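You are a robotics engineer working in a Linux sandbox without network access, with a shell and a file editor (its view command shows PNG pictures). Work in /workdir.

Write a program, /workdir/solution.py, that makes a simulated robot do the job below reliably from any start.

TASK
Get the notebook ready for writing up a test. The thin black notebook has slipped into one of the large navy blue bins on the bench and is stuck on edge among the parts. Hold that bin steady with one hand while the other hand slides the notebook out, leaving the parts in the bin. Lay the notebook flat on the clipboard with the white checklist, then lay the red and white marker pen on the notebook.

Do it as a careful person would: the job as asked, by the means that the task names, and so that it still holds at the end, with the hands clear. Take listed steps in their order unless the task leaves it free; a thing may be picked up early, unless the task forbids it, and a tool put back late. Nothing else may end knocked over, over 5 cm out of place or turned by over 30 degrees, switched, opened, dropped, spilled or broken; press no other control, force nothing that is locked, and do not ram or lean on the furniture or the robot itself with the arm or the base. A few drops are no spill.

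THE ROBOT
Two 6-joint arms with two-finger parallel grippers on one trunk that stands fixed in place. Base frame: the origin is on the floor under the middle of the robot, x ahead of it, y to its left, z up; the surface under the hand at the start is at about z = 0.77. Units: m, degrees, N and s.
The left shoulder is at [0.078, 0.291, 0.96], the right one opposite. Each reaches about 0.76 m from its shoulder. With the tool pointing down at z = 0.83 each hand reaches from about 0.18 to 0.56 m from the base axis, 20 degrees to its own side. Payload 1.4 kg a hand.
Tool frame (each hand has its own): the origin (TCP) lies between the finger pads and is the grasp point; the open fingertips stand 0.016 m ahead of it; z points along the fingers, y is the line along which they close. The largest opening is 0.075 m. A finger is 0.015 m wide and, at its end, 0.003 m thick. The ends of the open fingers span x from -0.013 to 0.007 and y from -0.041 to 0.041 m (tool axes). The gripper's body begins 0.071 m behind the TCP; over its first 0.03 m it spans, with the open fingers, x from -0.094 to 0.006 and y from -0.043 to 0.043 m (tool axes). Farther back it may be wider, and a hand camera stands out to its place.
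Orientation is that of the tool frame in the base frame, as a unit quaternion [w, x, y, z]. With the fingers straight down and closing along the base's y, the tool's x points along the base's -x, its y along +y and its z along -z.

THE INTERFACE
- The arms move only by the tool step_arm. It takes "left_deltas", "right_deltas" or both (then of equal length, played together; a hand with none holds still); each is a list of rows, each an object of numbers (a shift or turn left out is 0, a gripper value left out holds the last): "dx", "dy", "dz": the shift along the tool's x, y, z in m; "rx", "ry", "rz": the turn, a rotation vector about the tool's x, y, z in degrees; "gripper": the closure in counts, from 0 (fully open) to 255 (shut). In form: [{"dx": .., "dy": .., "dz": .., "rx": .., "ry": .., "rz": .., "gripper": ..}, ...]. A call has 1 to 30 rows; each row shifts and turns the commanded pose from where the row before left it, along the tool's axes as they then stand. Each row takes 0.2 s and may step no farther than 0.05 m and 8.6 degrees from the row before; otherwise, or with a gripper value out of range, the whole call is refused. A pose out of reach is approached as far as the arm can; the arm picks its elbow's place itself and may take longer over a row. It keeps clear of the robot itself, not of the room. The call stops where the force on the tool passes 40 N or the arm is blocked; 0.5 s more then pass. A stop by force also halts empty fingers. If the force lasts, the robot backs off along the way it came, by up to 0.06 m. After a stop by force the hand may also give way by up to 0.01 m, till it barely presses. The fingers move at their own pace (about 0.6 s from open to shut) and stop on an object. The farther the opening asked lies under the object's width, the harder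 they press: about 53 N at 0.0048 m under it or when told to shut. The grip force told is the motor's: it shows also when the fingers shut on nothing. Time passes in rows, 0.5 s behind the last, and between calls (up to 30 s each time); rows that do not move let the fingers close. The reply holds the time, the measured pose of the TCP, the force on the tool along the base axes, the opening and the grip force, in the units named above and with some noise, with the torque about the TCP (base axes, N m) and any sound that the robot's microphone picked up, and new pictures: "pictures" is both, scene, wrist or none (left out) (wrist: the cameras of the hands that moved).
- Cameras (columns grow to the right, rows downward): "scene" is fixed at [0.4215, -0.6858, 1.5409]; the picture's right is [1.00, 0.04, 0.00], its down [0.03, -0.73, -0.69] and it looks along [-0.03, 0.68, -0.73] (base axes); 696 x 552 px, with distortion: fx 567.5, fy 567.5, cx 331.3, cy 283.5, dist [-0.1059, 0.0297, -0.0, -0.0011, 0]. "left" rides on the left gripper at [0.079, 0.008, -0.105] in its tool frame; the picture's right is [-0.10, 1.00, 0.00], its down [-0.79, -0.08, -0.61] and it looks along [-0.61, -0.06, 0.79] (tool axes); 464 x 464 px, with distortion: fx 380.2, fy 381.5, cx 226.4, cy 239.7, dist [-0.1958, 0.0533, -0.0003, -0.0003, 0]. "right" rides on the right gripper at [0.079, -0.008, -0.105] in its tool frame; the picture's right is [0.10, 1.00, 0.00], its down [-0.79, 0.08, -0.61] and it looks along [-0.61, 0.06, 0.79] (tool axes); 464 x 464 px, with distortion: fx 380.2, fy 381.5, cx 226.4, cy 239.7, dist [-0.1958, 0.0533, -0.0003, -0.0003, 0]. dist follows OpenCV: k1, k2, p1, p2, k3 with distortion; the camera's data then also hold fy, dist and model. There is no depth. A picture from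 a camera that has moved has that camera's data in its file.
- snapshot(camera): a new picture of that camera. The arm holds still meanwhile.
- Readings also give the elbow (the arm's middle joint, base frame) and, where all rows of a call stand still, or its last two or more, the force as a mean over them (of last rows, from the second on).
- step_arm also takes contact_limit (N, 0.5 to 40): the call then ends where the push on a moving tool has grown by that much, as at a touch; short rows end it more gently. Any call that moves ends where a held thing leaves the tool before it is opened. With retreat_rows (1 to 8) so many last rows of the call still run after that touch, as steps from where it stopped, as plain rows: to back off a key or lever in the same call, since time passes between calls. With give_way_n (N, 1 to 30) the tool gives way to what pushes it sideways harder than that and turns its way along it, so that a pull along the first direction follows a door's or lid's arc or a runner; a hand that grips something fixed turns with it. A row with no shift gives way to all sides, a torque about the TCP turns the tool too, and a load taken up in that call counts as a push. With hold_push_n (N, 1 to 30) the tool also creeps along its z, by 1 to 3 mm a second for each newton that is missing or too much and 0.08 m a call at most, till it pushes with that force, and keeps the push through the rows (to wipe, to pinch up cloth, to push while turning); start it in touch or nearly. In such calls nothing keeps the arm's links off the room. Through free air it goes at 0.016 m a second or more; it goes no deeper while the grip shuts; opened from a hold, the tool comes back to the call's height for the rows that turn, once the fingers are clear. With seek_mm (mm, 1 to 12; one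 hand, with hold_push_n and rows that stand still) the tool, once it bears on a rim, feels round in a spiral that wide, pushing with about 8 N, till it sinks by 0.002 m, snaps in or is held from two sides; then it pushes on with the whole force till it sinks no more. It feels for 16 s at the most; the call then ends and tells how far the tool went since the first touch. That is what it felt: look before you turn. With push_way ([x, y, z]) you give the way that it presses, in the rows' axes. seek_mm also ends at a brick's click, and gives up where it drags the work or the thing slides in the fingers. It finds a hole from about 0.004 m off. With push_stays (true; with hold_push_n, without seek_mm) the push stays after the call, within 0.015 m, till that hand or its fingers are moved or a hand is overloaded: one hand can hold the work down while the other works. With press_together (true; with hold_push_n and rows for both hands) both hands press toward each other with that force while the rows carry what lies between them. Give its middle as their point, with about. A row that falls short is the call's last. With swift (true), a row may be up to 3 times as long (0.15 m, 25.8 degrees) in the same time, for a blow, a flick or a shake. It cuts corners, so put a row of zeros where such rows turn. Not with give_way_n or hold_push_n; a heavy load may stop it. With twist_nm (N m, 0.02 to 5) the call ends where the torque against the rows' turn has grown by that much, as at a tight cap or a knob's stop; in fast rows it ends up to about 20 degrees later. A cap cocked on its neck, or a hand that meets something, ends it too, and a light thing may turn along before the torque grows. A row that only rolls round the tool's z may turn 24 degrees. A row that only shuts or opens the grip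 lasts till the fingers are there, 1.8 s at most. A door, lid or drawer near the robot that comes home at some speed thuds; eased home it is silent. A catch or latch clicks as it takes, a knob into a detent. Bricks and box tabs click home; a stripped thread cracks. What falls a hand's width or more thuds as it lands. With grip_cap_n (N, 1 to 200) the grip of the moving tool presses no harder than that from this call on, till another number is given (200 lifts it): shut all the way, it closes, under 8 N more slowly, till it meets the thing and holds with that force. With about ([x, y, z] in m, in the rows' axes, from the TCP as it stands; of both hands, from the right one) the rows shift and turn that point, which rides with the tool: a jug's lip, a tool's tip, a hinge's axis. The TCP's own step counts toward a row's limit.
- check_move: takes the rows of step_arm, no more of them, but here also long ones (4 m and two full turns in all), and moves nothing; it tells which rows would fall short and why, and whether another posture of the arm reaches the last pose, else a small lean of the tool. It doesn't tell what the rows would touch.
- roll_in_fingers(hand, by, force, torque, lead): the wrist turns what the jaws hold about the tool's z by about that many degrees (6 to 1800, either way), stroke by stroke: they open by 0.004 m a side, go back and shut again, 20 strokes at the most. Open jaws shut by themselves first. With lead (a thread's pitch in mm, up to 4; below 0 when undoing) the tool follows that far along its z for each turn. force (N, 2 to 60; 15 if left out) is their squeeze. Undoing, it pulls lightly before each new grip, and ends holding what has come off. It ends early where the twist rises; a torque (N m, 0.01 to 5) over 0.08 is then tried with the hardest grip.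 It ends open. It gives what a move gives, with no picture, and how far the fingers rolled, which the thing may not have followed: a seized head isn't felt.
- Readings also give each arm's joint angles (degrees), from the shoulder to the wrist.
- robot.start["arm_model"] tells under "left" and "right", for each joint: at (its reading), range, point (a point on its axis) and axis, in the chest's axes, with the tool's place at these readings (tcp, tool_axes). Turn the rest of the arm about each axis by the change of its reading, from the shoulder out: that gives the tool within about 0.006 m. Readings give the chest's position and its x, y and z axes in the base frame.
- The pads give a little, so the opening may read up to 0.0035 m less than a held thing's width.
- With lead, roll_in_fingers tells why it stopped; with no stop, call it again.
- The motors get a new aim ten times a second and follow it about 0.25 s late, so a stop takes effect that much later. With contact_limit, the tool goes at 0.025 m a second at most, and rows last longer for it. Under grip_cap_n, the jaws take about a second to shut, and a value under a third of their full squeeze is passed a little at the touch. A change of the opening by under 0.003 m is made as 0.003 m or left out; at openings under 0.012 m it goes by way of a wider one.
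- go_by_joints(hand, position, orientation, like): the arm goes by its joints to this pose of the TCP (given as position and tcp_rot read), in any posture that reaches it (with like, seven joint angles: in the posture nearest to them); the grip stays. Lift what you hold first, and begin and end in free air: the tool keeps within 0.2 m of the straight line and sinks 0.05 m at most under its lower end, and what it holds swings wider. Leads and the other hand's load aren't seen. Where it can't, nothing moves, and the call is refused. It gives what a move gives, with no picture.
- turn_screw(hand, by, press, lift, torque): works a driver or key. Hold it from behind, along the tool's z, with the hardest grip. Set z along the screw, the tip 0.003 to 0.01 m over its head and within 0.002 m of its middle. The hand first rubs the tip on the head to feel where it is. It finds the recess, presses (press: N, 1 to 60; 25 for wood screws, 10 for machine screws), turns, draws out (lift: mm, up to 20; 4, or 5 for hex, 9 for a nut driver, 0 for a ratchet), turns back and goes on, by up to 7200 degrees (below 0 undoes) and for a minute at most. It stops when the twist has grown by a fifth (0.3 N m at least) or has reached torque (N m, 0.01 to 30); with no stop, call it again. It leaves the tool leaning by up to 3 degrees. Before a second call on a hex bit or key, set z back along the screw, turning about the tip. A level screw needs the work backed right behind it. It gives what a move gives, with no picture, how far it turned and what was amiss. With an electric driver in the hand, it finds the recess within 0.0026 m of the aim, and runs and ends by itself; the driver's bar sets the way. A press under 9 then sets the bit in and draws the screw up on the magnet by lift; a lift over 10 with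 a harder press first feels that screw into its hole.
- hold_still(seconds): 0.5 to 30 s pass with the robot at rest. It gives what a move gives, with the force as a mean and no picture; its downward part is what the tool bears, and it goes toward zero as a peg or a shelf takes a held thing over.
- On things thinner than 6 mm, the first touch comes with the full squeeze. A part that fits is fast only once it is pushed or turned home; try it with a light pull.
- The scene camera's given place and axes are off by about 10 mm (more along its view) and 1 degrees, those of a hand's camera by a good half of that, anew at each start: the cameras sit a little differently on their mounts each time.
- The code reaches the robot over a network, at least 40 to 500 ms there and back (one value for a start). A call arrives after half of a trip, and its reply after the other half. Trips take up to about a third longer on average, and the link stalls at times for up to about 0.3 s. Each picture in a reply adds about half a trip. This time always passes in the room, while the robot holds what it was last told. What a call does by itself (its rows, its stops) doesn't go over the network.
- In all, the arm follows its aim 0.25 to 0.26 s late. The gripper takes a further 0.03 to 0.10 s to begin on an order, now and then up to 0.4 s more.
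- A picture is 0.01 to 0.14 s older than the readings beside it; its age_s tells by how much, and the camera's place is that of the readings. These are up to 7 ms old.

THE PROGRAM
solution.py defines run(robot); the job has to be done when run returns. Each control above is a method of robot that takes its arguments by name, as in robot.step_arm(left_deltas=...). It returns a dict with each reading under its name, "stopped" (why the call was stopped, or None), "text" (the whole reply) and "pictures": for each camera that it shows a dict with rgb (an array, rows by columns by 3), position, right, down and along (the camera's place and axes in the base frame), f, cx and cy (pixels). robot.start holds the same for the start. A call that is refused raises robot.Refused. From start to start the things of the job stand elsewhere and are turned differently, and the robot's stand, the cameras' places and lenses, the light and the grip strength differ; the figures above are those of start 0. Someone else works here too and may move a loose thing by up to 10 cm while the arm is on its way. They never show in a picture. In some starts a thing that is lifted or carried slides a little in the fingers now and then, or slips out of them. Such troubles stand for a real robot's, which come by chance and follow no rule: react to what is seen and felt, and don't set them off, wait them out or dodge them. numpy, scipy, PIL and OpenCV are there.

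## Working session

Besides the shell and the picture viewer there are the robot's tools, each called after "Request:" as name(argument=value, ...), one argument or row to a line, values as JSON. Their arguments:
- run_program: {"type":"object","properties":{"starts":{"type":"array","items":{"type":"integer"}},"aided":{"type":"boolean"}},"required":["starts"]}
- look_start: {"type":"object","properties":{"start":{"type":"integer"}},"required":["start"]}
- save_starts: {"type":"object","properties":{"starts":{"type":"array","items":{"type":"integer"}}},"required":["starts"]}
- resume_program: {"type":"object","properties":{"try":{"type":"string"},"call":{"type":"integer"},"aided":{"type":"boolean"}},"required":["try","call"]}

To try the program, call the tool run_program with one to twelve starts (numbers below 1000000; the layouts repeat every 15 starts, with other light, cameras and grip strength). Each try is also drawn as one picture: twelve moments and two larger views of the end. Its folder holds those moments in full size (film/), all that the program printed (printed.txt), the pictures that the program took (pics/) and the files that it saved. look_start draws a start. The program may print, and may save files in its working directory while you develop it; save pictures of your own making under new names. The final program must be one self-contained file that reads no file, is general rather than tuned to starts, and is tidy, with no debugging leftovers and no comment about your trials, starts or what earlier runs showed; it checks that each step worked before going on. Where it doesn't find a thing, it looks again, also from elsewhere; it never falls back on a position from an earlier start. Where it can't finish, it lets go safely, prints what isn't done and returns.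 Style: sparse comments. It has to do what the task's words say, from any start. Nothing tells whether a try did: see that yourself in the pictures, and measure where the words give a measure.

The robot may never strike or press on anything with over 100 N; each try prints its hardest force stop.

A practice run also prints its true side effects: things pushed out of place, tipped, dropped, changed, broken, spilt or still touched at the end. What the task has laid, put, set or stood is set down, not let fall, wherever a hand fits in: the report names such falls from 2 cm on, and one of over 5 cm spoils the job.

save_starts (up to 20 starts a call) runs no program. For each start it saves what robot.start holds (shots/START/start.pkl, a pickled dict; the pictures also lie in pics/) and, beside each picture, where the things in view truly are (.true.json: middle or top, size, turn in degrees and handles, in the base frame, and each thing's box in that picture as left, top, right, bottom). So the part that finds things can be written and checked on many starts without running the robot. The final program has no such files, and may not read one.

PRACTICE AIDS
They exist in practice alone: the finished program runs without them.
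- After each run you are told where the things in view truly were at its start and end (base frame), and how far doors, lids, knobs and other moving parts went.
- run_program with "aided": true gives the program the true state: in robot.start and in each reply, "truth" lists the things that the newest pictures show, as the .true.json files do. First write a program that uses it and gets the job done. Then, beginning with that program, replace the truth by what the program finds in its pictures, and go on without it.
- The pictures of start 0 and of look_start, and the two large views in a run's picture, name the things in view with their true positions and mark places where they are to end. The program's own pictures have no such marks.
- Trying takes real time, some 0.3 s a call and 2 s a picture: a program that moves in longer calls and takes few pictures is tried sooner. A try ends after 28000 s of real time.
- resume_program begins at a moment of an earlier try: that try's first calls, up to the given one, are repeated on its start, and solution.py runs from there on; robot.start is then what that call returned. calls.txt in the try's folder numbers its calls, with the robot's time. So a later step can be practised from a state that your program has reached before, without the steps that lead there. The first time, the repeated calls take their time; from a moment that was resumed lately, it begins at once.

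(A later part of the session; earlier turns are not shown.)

```bash
cd /workdir && ls && cat build.sh && wc -l src/* dev/*.py && cat src/a_base.py
```

```text
build.sh
dev
pics
runs
shots
solution.py
src
start0
v
#!/bin/bash
cd /workdir; cat src/[a-y]_*.py > solution.py
if [ "$1" != final ]; then cat dev/wrap.py >> solution.py; echo "VERBOSE = ${1:-1}" >> solution.py; fi
python3 -c "import ast;ast.parse(open('/workdir/solution.py').read())"; wc -l solution.py
   397 src/a_base.py
   193 src/b_find.py
   208 src/c_hand.py
   167 src/d_map.py
   245 src/e_job.py
     6 dev/calls.py
     2 dev/core.py
    38 dev/dbg.py
    22 dev/e1.py
    33 dev/e2.py
    27 dev/explore_head.py
  1247 dev/good1.py
    34 dev/kin.py
     4 dev/lk.py
    12 dev/looks.py
    13 dev/sheet.py
    19 dev/t1.py
    13 dev/t10.py
    45 dev/t11.py
     9 dev/t12.py
    19 dev/t13.py
    11 dev/t14.py
    14 dev/t15.py
    25 dev/t16.py
     8 dev/t17.py
     9 dev/t18.py
    23 dev/t19.py
    18 dev/t2.py
    16 dev/t3.py
    18 dev/t4.py
    33 dev/t5.py
    27 dev/t6.py
    42 dev/t7.py
    29 dev/t8.py
    32 dev/t9.py
   285 dev/vis.py
    33 dev/wrap.py
     9 dev/zoom.py
  3385 total
"""Slides the notebook out of its bin while the other hand holds the bin, lays it on the clipboard and the marker on it.

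The bins serve as landmarks: each picture is fitted to their edges, which tells where the camera, and so the hand, truly is.
"""
import copy
import itertools

import cv2
import numpy as np
from scipy.spatial import cKDTree
from scipy.spatial.transform import Rotation

TABLE = 0.77
PAPER = TABLE + 0.0035
BIN_L, BIN_W, BIN_H, BIN_LIP, BIN_SLOPE, BIN_WALL = 0.2, 0.115, 0.1, 0.044, 0.038, 0.003
PART_H = 0.079
BOOK = np.array([0.098, 0.148, 0.011])
MARKER = np.array([0.135, 0.018, 0.018])
OPEN, TIP = 0.075, 0.016
UP = np.array([0.0, 0.0, 1.0])
DEG = np.pi / 180
NONE, NAVY, WHITE, BLACK, UNKNOWN = range(5)


class Trouble(Exception):
    """A step did not work."""


# ---------------------------------------------------------------- geometry

def unit(v):
    v = np.asarray(v, float)
    return v / np.linalg.norm(v, axis=-1, keepdims=True)


def turn(v):
    return Rotation.from_rotvec(v).as_matrix()


def rotvec(R):
    return Rotation.from_matrix(R).as_rotvec()


def pose(p=(0, 0, 0), R=np.eye(3)):
    T = np.eye(4)
    T[:3, :3], T[:3, 3] = R, p
    return T


def inv(T):
    return pose(-T[:3, :3].T @ T[:3, 3], T[:3, :3].T)


def apply(T, P):
    return np.asarray(P, float) @ T[:3, :3].T + T[:3, 3]


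def shifted(T, d):
    return pose(T[:3, 3] + d, T[:3, :3])


def nudge(T, d):
    """T shifted by d[:3] and turned about its own origin by d[3:], both in base axes."""
    return pose(T[:3, 3] + d[:3], turn(d[3:]) @ T[:3, :3])


def offset(T, T0):
    return np.r_[T[:3, 3] - T0[:3, 3], rotvec(T[:3, :3] @ T0[:3, :3].T)]


def lever(r):
    """Maps a nudge at one point to the same nudge at a point r away."""
    return np.block([[np.eye(3), np.cross(np.eye(3), -r)], [np.zeros((3, 3)), np.eye(3)]])


def spread(shift, angle):
    return np.diag(np.r_[np.broadcast_to(shift, 3), np.broadcast_to(angle, 3) * DEG] ** 2)


def direction(heading, pitch=0.0):
    return np.array([np.cos(heading) * np.cos(pitch), np.sin(heading) * np.cos(pitch), -np.sin(pitch)])


def heading_of(v):
    return np.arctan2(v[1], v[0])


def tool_pose(p, z, y):
    z = unit(z)
    y = unit(y - (y @ z) * z)
    return pose(p, np.c_[np.cross(y, z), y, z])


def backed(T, distance):
    return T @ pose((0, 0, -distance))


def flat_pose(x, y, heading, z):
    return pose((x, y, z), turn(heading * UP))


def grid(*axes):
    return np.stack(np.meshgrid(*axes, indexing='ij'), -1).reshape(-1, len(axes))


def box_points(lo, hi, spacing):
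    return grid(*[np.linspace(a, b, int(np.ceil((b - a) / spacing)) + 1) for a, b in zip(lo, hi)])


def maximise(score, seeds, sigma, rounds=6, n=500, keep=12):
    """Random search that narrows in on the best seeds."""
    rng = np.random.default_rng(0)
    for k in range(rounds + 1):
        values = np.concatenate([score(seeds[i:i + 1000]) for i in range(0, len(seeds), 1000)])
        order = np.argsort(-values)[:keep]
        best, value = seeds[order], values[order[0]]
        seeds = np.vstack([best, best[rng.integers(len(best), size=n)] + 0.62 ** k * sigma * rng.normal(size=(n, len(sigma)))])
    return best[0], value


# ---------------------------------------------------------------- shapes

class Shape:
    """Flat convex faces, each with a colour, and points along their edges."""

    def __init__(self, faces, spacing):
        self.faces, seen, points, tangents = [], set(), [], []
        for corners, colour in faces:
            f = np.array(corners, float)
            sides = np.roll(f, -1, 0) - f
            normal = np.cross(sides[0], sides[1])
            inward = np.cross(normal, sides)
            self.faces.append((f[0], normal, inward, (f * inward).sum(1), colour))
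            for a, side in zip(f, sides):
                key, n = tuple(np.round(2 * a + side, 5)), int(np.linalg.norm(side) / spacing)
                if colour != UNKNOWN and key not in seen:
                    seen.add(key)
                    points += [a + side * (i + 0.5) / n for i in range(n)]
                    tangents += [unit(side)] * n
        self.points, self.tangents = np.array(points), np.array(tangents)


def box_faces(lo, hi, colour):
    return [([np.roll([end[k], (lo, hi)[i][(k + 1) % 3], (lo, hi)[j][(k + 2) % 3]], k)
              for i, j in ((0, 0), (1, 0), (1, 1), (0, 1))], colour) for k in range(3) for end in (lo, hi)]


def bin_shape():
    """Origin under the middle of the bin, x from its low front to its back."""
    l, w, t, foot = BIN_L / 2, BIN_W / 2, BIN_WALL, 0.003
    side = [(-l, foot), (l, foot), (l, BIN_H), (BIN_SLOPE - l, BIN_H), (-l, BIN_LIP)]
    faces = [([(x, y, z) for x, z in side], NAVY) for y in (-w, t - w, w - t, w)]
    faces += [([(a[0], y, a[1]), (b[0], y, b[1]), (b[0], y + t, b[1]), (a[0], y + t, a[1])], NAVY)
              for y in (-w, w - t) for a, b in (side[2:4], side[3:5])]
    faces += box_faces((-l, -w, foot), (t - l, w, BIN_LIP), NAVY) + box_faces((l - t, -w, foot), (l, w, BIN_H), NAVY)
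    faces.append(([(-l, -w, 0.004), (l, -w, 0.004), (l, w, 0.004), (-l, w, 0.004)], UNKNOWN))
    faces.append(([(-l - 5e-4, y, z) for y, z in ((-0.029, 0.008), (0.029, 0.008), (0.029, 0.035), (-0.029, 0.035))], WHITE))
    return Shape(faces, 0.006)


def book_shape():
    x, y, z = BOOK / 2
    pages = z - 0.0008
    return Shape(box_faces((-x, -y, pages), (x, y, z), BLACK) + box_faces((-x, -y, -z), (x, y, -pages), BLACK)
                 + box_faces((-x, -y, -pages), (x, y, pages), WHITE)[:4], 0.006)


BIN_SHAPE, BOOK_SHAPE = bin_shape(), book_shape()
BOOK_POINTS = box_points(-BOOK / 2, BOOK / 2, 0.015)
MARKER_POINTS = box_points(-MARKER / 2, MARKER / 2, 0.02)
# A finger's outline as the hand camera sees it, y counted from its pad.
FINGER = np.array([[-0.0533, 0, -0.05], [-0.016, 0, 0.006], [-0.004, 0, TIP], [0.0037, 0.002, TIP],
                   [0.006, 0.006, -0.0165], [0.006, 0.018, -0.045]])


def hand_parts(width):
    """Points that fill the two fingers, the body, the wrist and the camera, in the tool frame."""
    sections = zip((TIP, 0.006, -0.005, -0.0165, -0.03, -0.045, -0.06), (0.002, 0.003, 0.0045, 0.006, 0.012, 0.018, 0.022))
    finger = np.vstack([box_points((min(-0.004, 0.85 * z - 0.02 * (z < TIP)), 0, z), (0.006, thick, z), 0.008)
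                        for z, thick in sections]) + [0, width / 2, 0]
    return [finger, finger * [1, -1, 1], box_points((-0.094, -0.05, -0.1), (0.006, 0.05, -0.068), 0.02),
            box_points((-0.08, -0.033, -0.22), (-0.012, 0.033, -0.1), 0.025),
            box_points((-0.012, -0.014, -0.14), (0.112, 0.014, -0.108), 0.02)]


class Thing:
    """A shape at pose T; cov is how far it may be from there."""

    def __init__(self, shape, T, cov):
        self.shape, self.T, self.cov = shape, T, cov


def cast(things, origin, rays):
    """Depth and colour of what each ray meets first."""
    depth, colour = np.full(len(rays), 9.0), np.full(len(rays), NONE)
    for thing in things:
        o, d = apply(inv(thing.T), origin), rays @ thing.T[:3, :3]
        for corner, normal, inward, bounds, c in thing.shape.faces:
            t = (corner - o) @ normal / (d @ normal + 1e-15)
            hit = ((o + d * t[:, None]) @ inward.T >= bounds).all(1) & (t > 0) & (t < depth)
            depth[hit], colour[hit] = t[hit], c
    return depth, colour


def bin_clearance(T, P, fill=BIN_H):
    """Rough distance of points from a bin that is filled to this height."""
    x, y, z = np.moveaxis(apply(inv(T), P), -1, 0)
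    rise = unit([BIN_H - BIN_LIP, BIN_SLOPE])
    outside = np.maximum(np.abs(x) - BIN_L / 2, np.abs(y) - BIN_W / 2)
    hull = np.max([outside, z - BIN_H, rise[1] * (z - BIN_LIP) - rise[0] * (x + BIN_L / 2)], 0)
    return np.maximum(hull, np.minimum(-outside - BIN_WALL, z - fill))


def book_clearance(T, P):
    return (np.abs(apply(inv(T), P)) - BOOK / 2).max(-1)


# ---------------------------------------------------------------- pictures

def sample(image, uv):
    shape = uv.shape[:-1]
    flat = np.clip(uv.reshape(-1, 2), -5, 5000).astype(np.float32)
    flat = np.vstack([flat, np.zeros((1024 - len(flat) % 1024, 2), np.float32)]).reshape(-1, 1024, 2)
    out = cv2.remap(image, flat, None, cv2.INTER_LINEAR)
    return out.reshape(-1, *image.shape[2:])[:int(np.prod(shape))].reshape(*shape, *image.shape[2:])


class View:
    """A picture with its camera's pose T, the doubt about it, and the pixels that the robot leaves free."""

    def __init__(self, pic):
        self.T = pose(pic['position'], turn(rotvec(np.c_[pic['right'], pic['down'], pic['along']])))
        self.cov = spread(0.012, 1.2)
        self.f = np.array([pic['f'], pic.get('fy', pic['f'])])
        self.c = np.array([pic['cx'], pic['cy']])
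        self.dist = np.array(pic.get('dist', np.zeros(5)), float)
        self.rgb = cv2.GaussianBlur(pic['rgb'].astype(np.float32), (0, 0), 0.7)
        r, g, b = cv2.split(self.rgb)
        self.navy = np.clip((b - g - 0.7 * np.abs(g - r)) / (b + 15) / 0.3, 0, 1)
        self.red = np.clip((r - np.maximum(g, b) - np.abs(g - b)) / (r + 15) / 0.5, 0, 1)
        self.light = np.log(np.minimum(r, g) + 25)
        self.free = np.zeros(r.shape, np.float32)
        self.free[3:-3, 3:-3] = 1

    def pixel(self, Q):
        z = np.maximum(Q[..., 2], 1e-3)
        x, y = np.clip(Q[..., 0] / z, -1.2, 1.2), np.clip(Q[..., 1] / z, -1.2, 1.2)
        k1, k2, p1, p2, k3 = self.dist
        r2 = x * x + y * y
        k = 1 + r2 * (k1 + r2 * (k2 + r2 * k3))
        return self.c + self.f * np.stack([x * k + 2 * p1 * x * y + p2 * (r2 + 2 * x * x),
                                           y * k + 2 * p2 * x * y + p1 * (r2 + 2 * y * y)], -1)

    def project(self, P):
        return self.pixel(apply(inv(self.T), P))

    def rays(self, uv):
        uv = np.asarray(uv, float)
        q = np.concatenate([(uv - self.c) / self.f, np.ones_like(uv[..., :1])], -1)
        for _ in range(12):
            q[..., :2] += (uv - self.pixel(q)) / self.f
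        return unit(q) @ self.T[:3, :3].T

    def on_level(self, uv, z):
        d = self.rays(uv)
        return self.T[:3, 3] + d * (z - self.T[2, 3]) / np.minimum(d[..., 2:], -1e-3)

    def sees(self, P):
        return sample(self.free, self.project(P)) > 0.99

    def block(self, P, margin):
        Q = apply(inv(self.T), P)
        Q = Q[(Q[:, 2] > 0.02) & (np.abs(Q[:, :2]).max(1) < 1.2 * Q[:, 2])]
        if len(Q):
            hull = cv2.convexHull(self.pixel(Q).astype(np.int32))
            cv2.fillConvexPoly(self.free, hull, 0)
            cv2.polylines(self.free, [hull], True, 0, 2 * margin)

    def normals(self, P, tangents):
        return unit(self.project(P + 1e-3 * tangents) - self.project(P) + 1e-9)[:, ::-1] * [1, -1]

    def slopes(self, P, normals):
        """Pixels along the normals for each metre that the points move."""
        uv = self.project(P)
        return np.stack([((self.project(P + 1e-5 * e) - uv) * normals).sum(1) / 1e-5 for e in np.eye(3)], 1)

    def match(self, P, normals, by_navy, reach):
        """How far along each normal the picture's edge lies, and whether there is one."""
        steps = np.arange(-reach - 1.5, reach + 1.6, 0.5)
        at = self.project(P)[:, None] + steps[:, None] * normals[:, None]
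        profile = np.where(by_navy[:, None], sample(self.navy, at), sample(self.light, at))
        free = sample(self.free, at) > 0.99
        rise = (profile[:, 4:] - profile[:, :-4]) * (free[:, 4:] & free[:, :-4])
        steps, i = steps[2:-2], np.arange(len(P))
        k = (np.minimum(rise, 0.5 + 0.1 * rise) * np.exp(-0.5 * (steps / reach) ** 2)).argmax(1)
        for _ in range(4):
            k = np.clip(k, 1, len(steps) - 2)
            a, b, c = rise[i, k - 1], rise[i, k], rise[i, k + 1]
            peak, k = steps[k], k + np.argmax([a, b, c], 0) - 1
        return peak + np.clip(0.25 * (a - c) / (a - 2 * b + c - 1e-9), -0.5, 0.5), (b > 0.15) & (b >= a) & (b >= c)


def visible_edges(view, things):
    """Edge points that part two colours: owner, point, pixel normal toward navy or light, and which of the two."""
    owner = np.concatenate([np.full(len(t.shape.points), i) for i, t in enumerate(things)])
    P = np.vstack([apply(t.T, t.shape.points) for t in things])
    D = np.vstack([t.shape.tangents @ t.T[:3, :3].T for t in things])
    keep = view.sees(P) & (np.linalg.norm(np.cross(unit(P - view.T[:3, 3]), D), axis=1) > 0.3)
    owner, P, normals = owner[keep], P[keep], view.normals(P[keep], D[keep])
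    uv = view.project(P)
    depth, colour = cast(things, view.T[:3, 3], view.rays(np.vstack([uv + 0.2 * normals, uv - 0.2 * normals])))
    a, b = colour.reshape(2, -1)
    by_navy = (a == NAVY) | (b == NAVY)
    keep = (a != b) & (a != UNKNOWN) & (b != UNKNOWN) & (by_navy | (a == BLACK) | (b == BLACK))
    keep &= np.abs(depth.reshape(2, -1).min(0) - np.linalg.norm(P - view.T[:3, 3], axis=1)) < 0.004
    normals = normals * np.where(np.where(by_navy, a == NAVY, b == BLACK), 1, -1)[:, None]
    return owner[keep], P[keep], normals[keep], by_navy[keep]


def robust_step(J, miss, found, reach, info, pull):
    d = np.zeros(J.shape[1])
    for _ in range(5):
        w = found / (1 + ((miss - J @ d) / (0.3 * reach)) ** 2) / 2.0 ** 2
        H = J.T @ (J * w[:, None]) + info
        d = np.linalg.solve(H, J.T @ (w * miss) - info @ pull)
    return d, H


def adjust(views, things, reaches=(8, 6, 4, 3, 2, 2), priors=None):
    """Fits cameras and things together to the pictures' edges; gives the doubt that remains about each."""
    nodes = views + things
    priors = priors or [n.T for n in nodes]
    info = np.zeros((6 * len(nodes), 6 * len(nodes)))
    for i, n in enumerate(nodes):
        info[6 * i:6 * i + 6, 6 * i:6 * i + 6] = np.linalg.inv(n.cov)
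    centres = lambda owner: np.array([t.T[:3, 3] for t in things])[owner]
    for reach in reaches:
        rows = []
        for i, view in enumerate(views):
            owner, P, normals, by_navy = visible_edges(view, things)
            slope = view.slopes(P, normals)
            J = np.zeros((len(P), len(nodes), 6))
            J[:, i] = -np.hstack([slope, np.cross(P - view.T[:3, 3], slope)])
            J[np.arange(len(P)), len(views) + owner] = np.hstack([slope, np.cross(P - centres(owner), slope)])
            rows.append((J.reshape(len(P), len(info)), *view.match(P, normals, by_navy, reach)))
        pull = np.concatenate([offset(n.T, T0) for n, T0 in zip(nodes, priors)])
        d, H = robust_step(*map(np.concatenate, zip(*rows)), reach, info, pull)
        for n, step in zip(nodes, d.reshape(-1, 6)):
            n.T = nudge(n.T, step)
    cov = np.linalg.inv(H)
    return [cov[6 * i:6 * i + 6, 6 * i:6 * i + 6] for i in range(len(nodes))]


def agreement(view, things, only=None):
    """The share of the expected edge points that the picture shows, and their number."""
    owner, P, normals, by_navy = visible_edges(view, things)
    miss, found = view.match(P, normals, by_navy, 3)
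    good = (found & (np.abs(miss) < 2))[slice(None) if only is None else owner == things.index(only)]
    return good.sum() / max(len(good), 1), len(good)


def align(view, things):
    """Moves the camera, within its doubt, until the things' edges roughly fall on the picture's."""
    _, P, normals, by_navy = visible_edges(view, things)
    pick = np.linspace(0, len(P) - 1, min(len(P), 250)).astype(int)
    weight = np.hstack([normals * by_navy[:, None], normals * ~by_navy[:, None]])[pick]
    fields = []
    for image in (view.navy, view.light):
        g = np.dstack(np.gradient(cv2.GaussianBlur(image, (0, 0), 1.5))[::-1])
        fields.append(cv2.GaussianBlur(g / (np.linalg.norm(g, axis=2, keepdims=True) + 0.03) * view.free[..., None], (0, 0), 2.5))
    fields, root = np.dstack(fields).astype(np.float32), np.linalg.cholesky(view.cov)

    def score(x):
        d = x @ root.T
        Q = (P[pick] - view.T[:3, 3] - d[:, None, :3]) @ (turn(d[:, 3:]) @ view.T[:3, :3])
        return (sample(fields, view.pixel(Q)) * weight).sum(2).mean(1) - 0.002 * (x ** 2).sum(1)

    seeds = np.vstack([np.zeros(6), 1.3 * np.random.default_rng(0).normal(size=(3000, 6))])
    view.T = nudge(view.T, root @ maximise(score, seeds, np.full(6, 0.6))[0])


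def fit_mount(view, mount, brightest):
    """The camera's place on the hand, from the outline of the open fingers; None if they do not stand out."""
    outline = [((a + (b - a) * (i + 0.5) / n + [0, OPEN / 2, 0]) * [1, side, 1], unit(b - a) * [side, 1, side])
               for a, b, n in zip(FINGER, FINGER[1:], (14, 6, 3, 10, 10)) for side in (1, -1) for i in range(n)]
    P, D = map(np.array, zip(*outline))
    view = copy.copy(view)
    view.T, view.light, view.free = mount, brightest / 100, np.ones_like(brightest)
    for reach in (45, 30, 20, 12, 6, 4, 2):
        normals = view.normals(P, D)
        slope = view.slopes(P, normals)
        miss, found = view.match(P, normals, np.zeros(len(P), bool), reach)
        J = -np.hstack([slope, np.cross(P - view.T[:3, 3], slope)])
        view.T = nudge(view.T, robust_step(J, miss, found, reach, np.linalg.inv(spread(0.005, 0.4)), offset(view.T, mount))[0])
    return view.T if np.mean(found & (np.abs(miss) < 1.5)) > 0.55 else None
```

```bash
cd /workdir && cat src/b_find.py
```

```text
# ---------------------------------------------------------------- finding things

class Plan:
    """The bench seen from straight above, at height z."""
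    CORNER, CELL, SIZE = np.array([0.1, -0.6]), 0.0015, (800, 560)

    def __init__(self, view, z):
        cells = np.dstack(np.meshgrid(*map(np.arange, self.SIZE[::-1])))
        self.view, self.uv = view, view.project(np.dstack([self.place(cells), np.full(self.SIZE, z)]))
        self.free = (self.of(view.free) > 0.99).astype(np.float32)

    def of(self, image):
        return sample(image, self.uv)

    def place(self, cells):
        return self.CORNER + self.CELL * np.asarray(cells)

    def under(self, image, poses, points):
        """Values of the image under the points of a pattern, for each of many poses (x, y, heading)."""
        z = (poses[:, 0] + 1j * poses[:, 1])[:, None] + np.exp(1j * poses[:, 2:3]) * (points[:, 0] + 1j * points[:, 1])
        return sample(image, (np.dstack([z.real, z.imag]) - self.CORNER) / self.CELL)

    def seeds(self, mask, anchor, n):
        """Random poses that put the pattern's anchor point on the mask."""
        rng = np.random.default_rng(0)
        cells = np.argwhere(mask)[:, ::-1]
        heading = rng.uniform(-np.pi, np.pi, n)
        arm = np.exp(1j * heading) * complex(*anchor)
        return np.c_[self.place(cells[rng.integers(len(cells), size=n)]) - np.c_[arm.real, arm.imag], heading]


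def disc(size):
    return cv2.getStructuringElement(cv2.MORPH_ELLIPSE, (size, size))


def find_row(view):
    """Middle, direction away from the robot, and length of the row of navy bins."""
    plan = Plan(view, TABLE + 0.06)
    mask = cv2.morphologyEx((plan.of(view.navy) * plan.free > 0.9).astype(np.uint8), cv2.MORPH_OPEN, disc(5))
    n, labels, stats, _ = cv2.connectedComponentsWithStats(cv2.morphologyEx(mask, cv2.MORPH_CLOSE, disc(25)))
    if n < 2 or stats[1:, 4].max() * plan.CELL ** 2 < 0.01:
        return None
    points = plan.place(np.argwhere(labels == 1 + stats[1:, 4].argmax())[:, ::-1])
    middle, size, angle = cv2.minAreaRect(points.astype(np.float32))
    away = direction(angle * DEG + (np.pi / 2 if size[0] > size[1] else 0))
    return np.r_[middle, TABLE], away * np.sign(away[:2] @ middle), max(size)


def find_bins(view):
    """Likely poses of the navy bins whose white front label is wholly in view; a bin may come twice."""
    for level in (0.35, 0.1):
        other = cv2.morphologyEx((view.navy < level).astype(np.uint8), cv2.MORPH_OPEN, disc(5))
        _, labels, stats, _ = cv2.connectedComponentsWithStats(other, connectivity=4)
        for k in np.flatnonzero((stats[:, 4] > 120) & (stats[:, 4] < 15000)):
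            mask = (labels == k).astype(np.uint8)
            ring = cv2.dilate(mask, disc(7)) > mask
            contour = max(cv2.findContours(mask, cv2.RETR_EXTERNAL, cv2.CHAIN_APPROX_NONE)[0], key=len)
            if view.free[ring].min() < 1 or cv2.contourArea(contour) < 0.85 * cv2.contourArea(cv2.convexHull(contour)):
                continue
            outline = view.on_level(contour[:, 0], TABLE + 0.0215)
            middle, size, angle = cv2.minAreaRect(outline[:, :2].astype(np.float32))
            away = direction(angle * DEG + (np.pi / 2 if size[0] > size[1] else 0))
            facing = away[:2] @ unit(middle - view.T[:2, 3])
            lighter = np.median(view.light[mask > 0]) - np.median(view.light[ring])
            if 0.045 < max(size) < 0.085 and min(size) < 0.06 and lighter > 0.2 and abs(facing) > 0.4:
                away *= np.sign(facing)
                yield flat_pose(*(middle + away[:2] * BIN_L / 2), heading_of(away), TABLE)


def book_evidence(view, R, centre, hidden):
    """How well white page edges and an outline against navy fit the picture, for many poses of the notebook."""
    def look(local):
        P = centre[:, None] + local @ np.swapaxes(R, 1, 2)
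        uv = view.project(P)
        seen = (sample(view.free, uv) > 0.99) & (np.linalg.norm(P - view.T[:3, 3], axis=2) < sample(hidden, uv / 4) + 0.01)
        return sample(view.light, uv), sample(view.navy, uv), seen

    eye = np.einsum('nij,ni->nj', R, view.T[:3, 3] - centre)
    face, total = np.sign(eye[:, None, 2:]) * UP * BOOK[2] / 2, np.zeros(len(R))
    for axis, side in itertools.product((0, 1), (1, -1)):
        line, out = np.zeros((round(BOOK[1 - axis] / 0.009), 3)), 0.004 * side * np.eye(3)[axis]
        line[:, axis], line[:, 1 - axis] = side * BOOK[axis] / 2, np.linspace(-0.47, 0.47, len(line)) * BOOK[1 - axis]
        (light, navy, seen), (above, *_), (below, *_) = (look(line + [0, 0, z]) for z in (0, 0.0075, -0.0075))
        ridge = np.clip(light - above, -0.3, 0.45) + np.clip(light - below, -0.3, 0.45) - 0.3 - 1.5 * navy
        shown = np.clip(4 * (side * eye[:, axis] - BOOK[axis] / 2) / np.linalg.norm(eye, axis=1), 0, 1)
        (_, outer, _), (_, inner, inside) = look(line + face + out), look(line + face - out)
        total += (ridge * seen).sum(1) * shown + ((0.4 * outer - inner) * inside).sum(1) * (1 - shown)
    _, navy, seen = look(box_points(-BOOK * [0.44, 0.46, 0], BOOK * [0.44, 0.46, 0], 0.022))
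    return total - (navy * seen).sum(1) * np.abs(unit(eye)[:, 2])


def find_book_in(box, views, bins):
    """The likeliest pose of a notebook that stands on this bin's floor, and the evidence for it."""
    hidden = []
    for view in views:
        h, w = view.free.shape
        depth, colour = cast(bins, view.T[:3, 3], view.rays(4 * grid(np.arange(h // 4), np.arange(w // 4))[:, ::-1]))
        hidden.append(depth.reshape(h // 4, w // 4).astype(np.float32))
    corners = grid(*np.c_[-BOOK, BOOK] / 2)

    def place(x):
        R = turn(x[:, 2:3] * UP) @ turn(x[:, 3:4] * [0, 1, 0]) @ turn(x[:, 4:5] * [1, 0, 0]) @ turn(-np.pi / 2 * UP)
        reach = corners @ np.swapaxes(R, 1, 2)
        centre = np.c_[x[:, :2], x[:, 5] + 0.004 - reach[..., 2].min(1)]
        return R, centre, centre[:, None] + reach

    def poking(x):
        P = place(x)[2]
        return np.maximum(np.abs(P[..., :2]) - [BIN_L / 2, BIN_W / 2], 0).sum(2).clip(0, np.maximum(
            np.where(P[..., 0] < -BIN_L / 2, BIN_LIP, BIN_H) - P[..., 2], 0)).max(1) + np.abs(x[:, 5] - 0.008).clip(0.008) - 0.008

    def score(x):
        R, centre, _ = place(x)
        return sum(book_evidence(v, box.T[:3, :3] @ R, apply(box.T, centre), h) for v, h in zip(views, hidden)) - 1000 * poking(x)

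    seeds = np.random.default_rng(0).uniform([-0.06, -0.05, -0.25, -1.2, -1.57, 0], [0.04, 0.05, 0.25, 1.2, 1.57, 0.012], (30000, 6))
    x, value = maximise(score, seeds[poking(seeds) < 0.004][:5000], np.array([0.012, 0.006, 0.08, 0.12, 0.12, 0.004]), 7, 700, 20)
    R, centre, _ = place(x[None])
    return box.T @ pose(centre[0], R[0]), value / len(views)


def find_flat_book(view):
    """Pose of a black notebook that lies on something light, or None."""
    plan = Plan(view, PAPER + BOOK[2])
    light, white = plan.of(view.light), np.percentile(view.light, 90)
    dark = np.clip((white - light - 0.7) / 0.25, -1, 1)
    plain = 1 - np.maximum(plan.of(view.navy), plan.of(view.red))
    maps = np.dstack([np.minimum(dark, 2 * plain - 1) * (1 - plan.of(view.red)), dark * plain, np.ones_like(dark)]) * plan.free[..., None]
    half = BOOK[:2] / 2
    inside = box_points(0.005 - half, half - 0.005, 0.008)
    inside = inside[(np.abs(inside) > half - 0.016).any(1)]
    around = box_points(-0.008 - half, half + 0.008, 0.007)
    around = around[(np.abs(around) > half + 0.002).any(1)]
    core = cv2.erode((maps[..., 0] > 0.5).astype(np.uint8), disc(15))
    if not core.any():
        return None
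    maps = cv2.GaussianBlur(maps.astype(np.float32), (0, 0), 1.5)
    score = lambda x: np.minimum(plan.under(maps, x, inside)[..., 0].mean(1), 1) - plan.under(maps, x, around)[..., 1].mean(1)
    x, value = maximise(score, plan.seeds(core, (0, 0), 8000), np.array([0.012, 0.012, 0.2]))
    return flat_pose(*x, PAPER + BOOK[2] / 2) if value > 1.05 else None


def find_clipboard(view):
    """Pose of the clipboard (y toward its clip) from the checklist's print and the clip, or None."""
    plan = Plan(view, PAPER)
    light, white = plan.of(view.light), np.percentile(view.light, 90)
    ground = cv2.morphologyEx(light, cv2.MORPH_CLOSE, disc(7))
    paper = cv2.erode(((ground > white - 0.55) * plan.free * (plan.of(view.red) < 0.5)).astype(np.uint8), disc(5))
    ink = np.clip((ground - light - 0.03) / 0.08, 0, 1) * paper
    solid = np.clip((white - light - 0.3) / 0.3, 0, 1) * plan.free * (1 - np.maximum(plan.of(view.navy), plan.of(view.red)))
    rows = 0.074 - 0.01555 * np.arange(14)
    text = np.vstack([grid([-0.085, -0.079, -0.067, -0.06, -0.053, -0.046, -0.039], rows), box_points((-0.084, 0.099), (0.002, 0.105), 0.006)])
    gaps = np.vstack([grid([-0.082, -0.067, -0.056, -0.045], np.r_[rows + 0.0078, rows[-1] - 0.0078, rows[-1] - 0.016]),
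                      grid([-0.094, 0.015, 0.04, 0.07], rows), grid(np.arange(-0.08, 0.01, 0.012), [0.089])])
    clip = box_points((-0.042, 0.125), (0.042, 0.145), 0.01)
    if ink.sum() < 150:
        return None

    def scorer(blur):
        maps = cv2.GaussianBlur(np.dstack([ink, solid]).astype(np.float32), (0, 0), blur)
        return lambda x: (plan.under(maps, x, text) @ [1, -0.2]).mean(1) - (plan.under(maps, x, gaps) @ [0.8, 0.3]).mean(1) \
            + 0.12 * plan.under(maps, x, clip)[..., 1].mean(1)

    rough = maximise(scorer(2.5), plan.seeds(ink > 0.5, (-0.055, 0), 8000), np.array([0.012, 0.012, 0.12]))[0]
    shifts = np.arange(-6, 7)[:, None] * 0.01555 / 2 * np.r_[-np.sin(rough[2]), np.cos(rough[2]), 0]
    seeds = (rough + shifts[:, None] + np.random.default_rng(0).normal(size=(1, 150, 3)) * [0.003, 0.003, 0.04]).reshape(-1, 3)
    x, value = maximise(scorer(0.8), seeds, np.array([0.002, 0.002, 0.02]), 4)
    return flat_pose(*x, PAPER) if value > 0.25 else None


def find_marker(view, level=TABLE):
    """Pose of the marker (x toward its cap) if it lies on this level, or None."""
    z = level + MARKER[2] / 2
    plan = Plan(view, z)
    red = plan.of(view.red) * plan.free
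    pale = np.clip((plan.of(view.light) - np.percentile(view.light, 90) + 0.9) / 0.3, 0, 1) * plan.free
    end = MARKER[0] / 2
    cap, tail = box_points((end - 0.044, -0.005), (end - 0.003, 0.005), 0.004), box_points((0.002 - end, -0.004), (0.008 - end, 0.004), 0.003)
    barrel = box_points((0.018 - end, -0.003), (end - 0.056, 0.003), 0.006)
    around = box_points((-end - 0.008, -0.016), (end + 0.008, 0.016), 0.004)
    around = around[(np.abs(around) > [end + 0.003, 0.013]).any(1)]
    if (red > 0.7).sum() < 60:
        return None
    maps = cv2.GaussianBlur(np.dstack([red, pale]).astype(np.float32), (0, 0), 1.5)

    def marks(x):
        return [plan.under(maps, x, cap)[..., 0].mean(1), plan.under(maps, x, tail)[..., 0].mean(1),
                (plan.under(maps, x, barrel) @ [-1, 1]).mean(1), -plan.under(maps, x, around)[..., 0].mean(1)]

    x, _ = maximise(lambda x: np.dot([1.5, 1, 0.7, 3], marks(x)), plan.seeds(red > 0.7, (end - 0.024, 0), 6000), np.array([0.005, 0.005, 0.08]))
    return flat_pose(*x, z) if (np.ravel(marks(x[None])) > [0.6, 0.35, 0.45, -0.25]).all() else None
```

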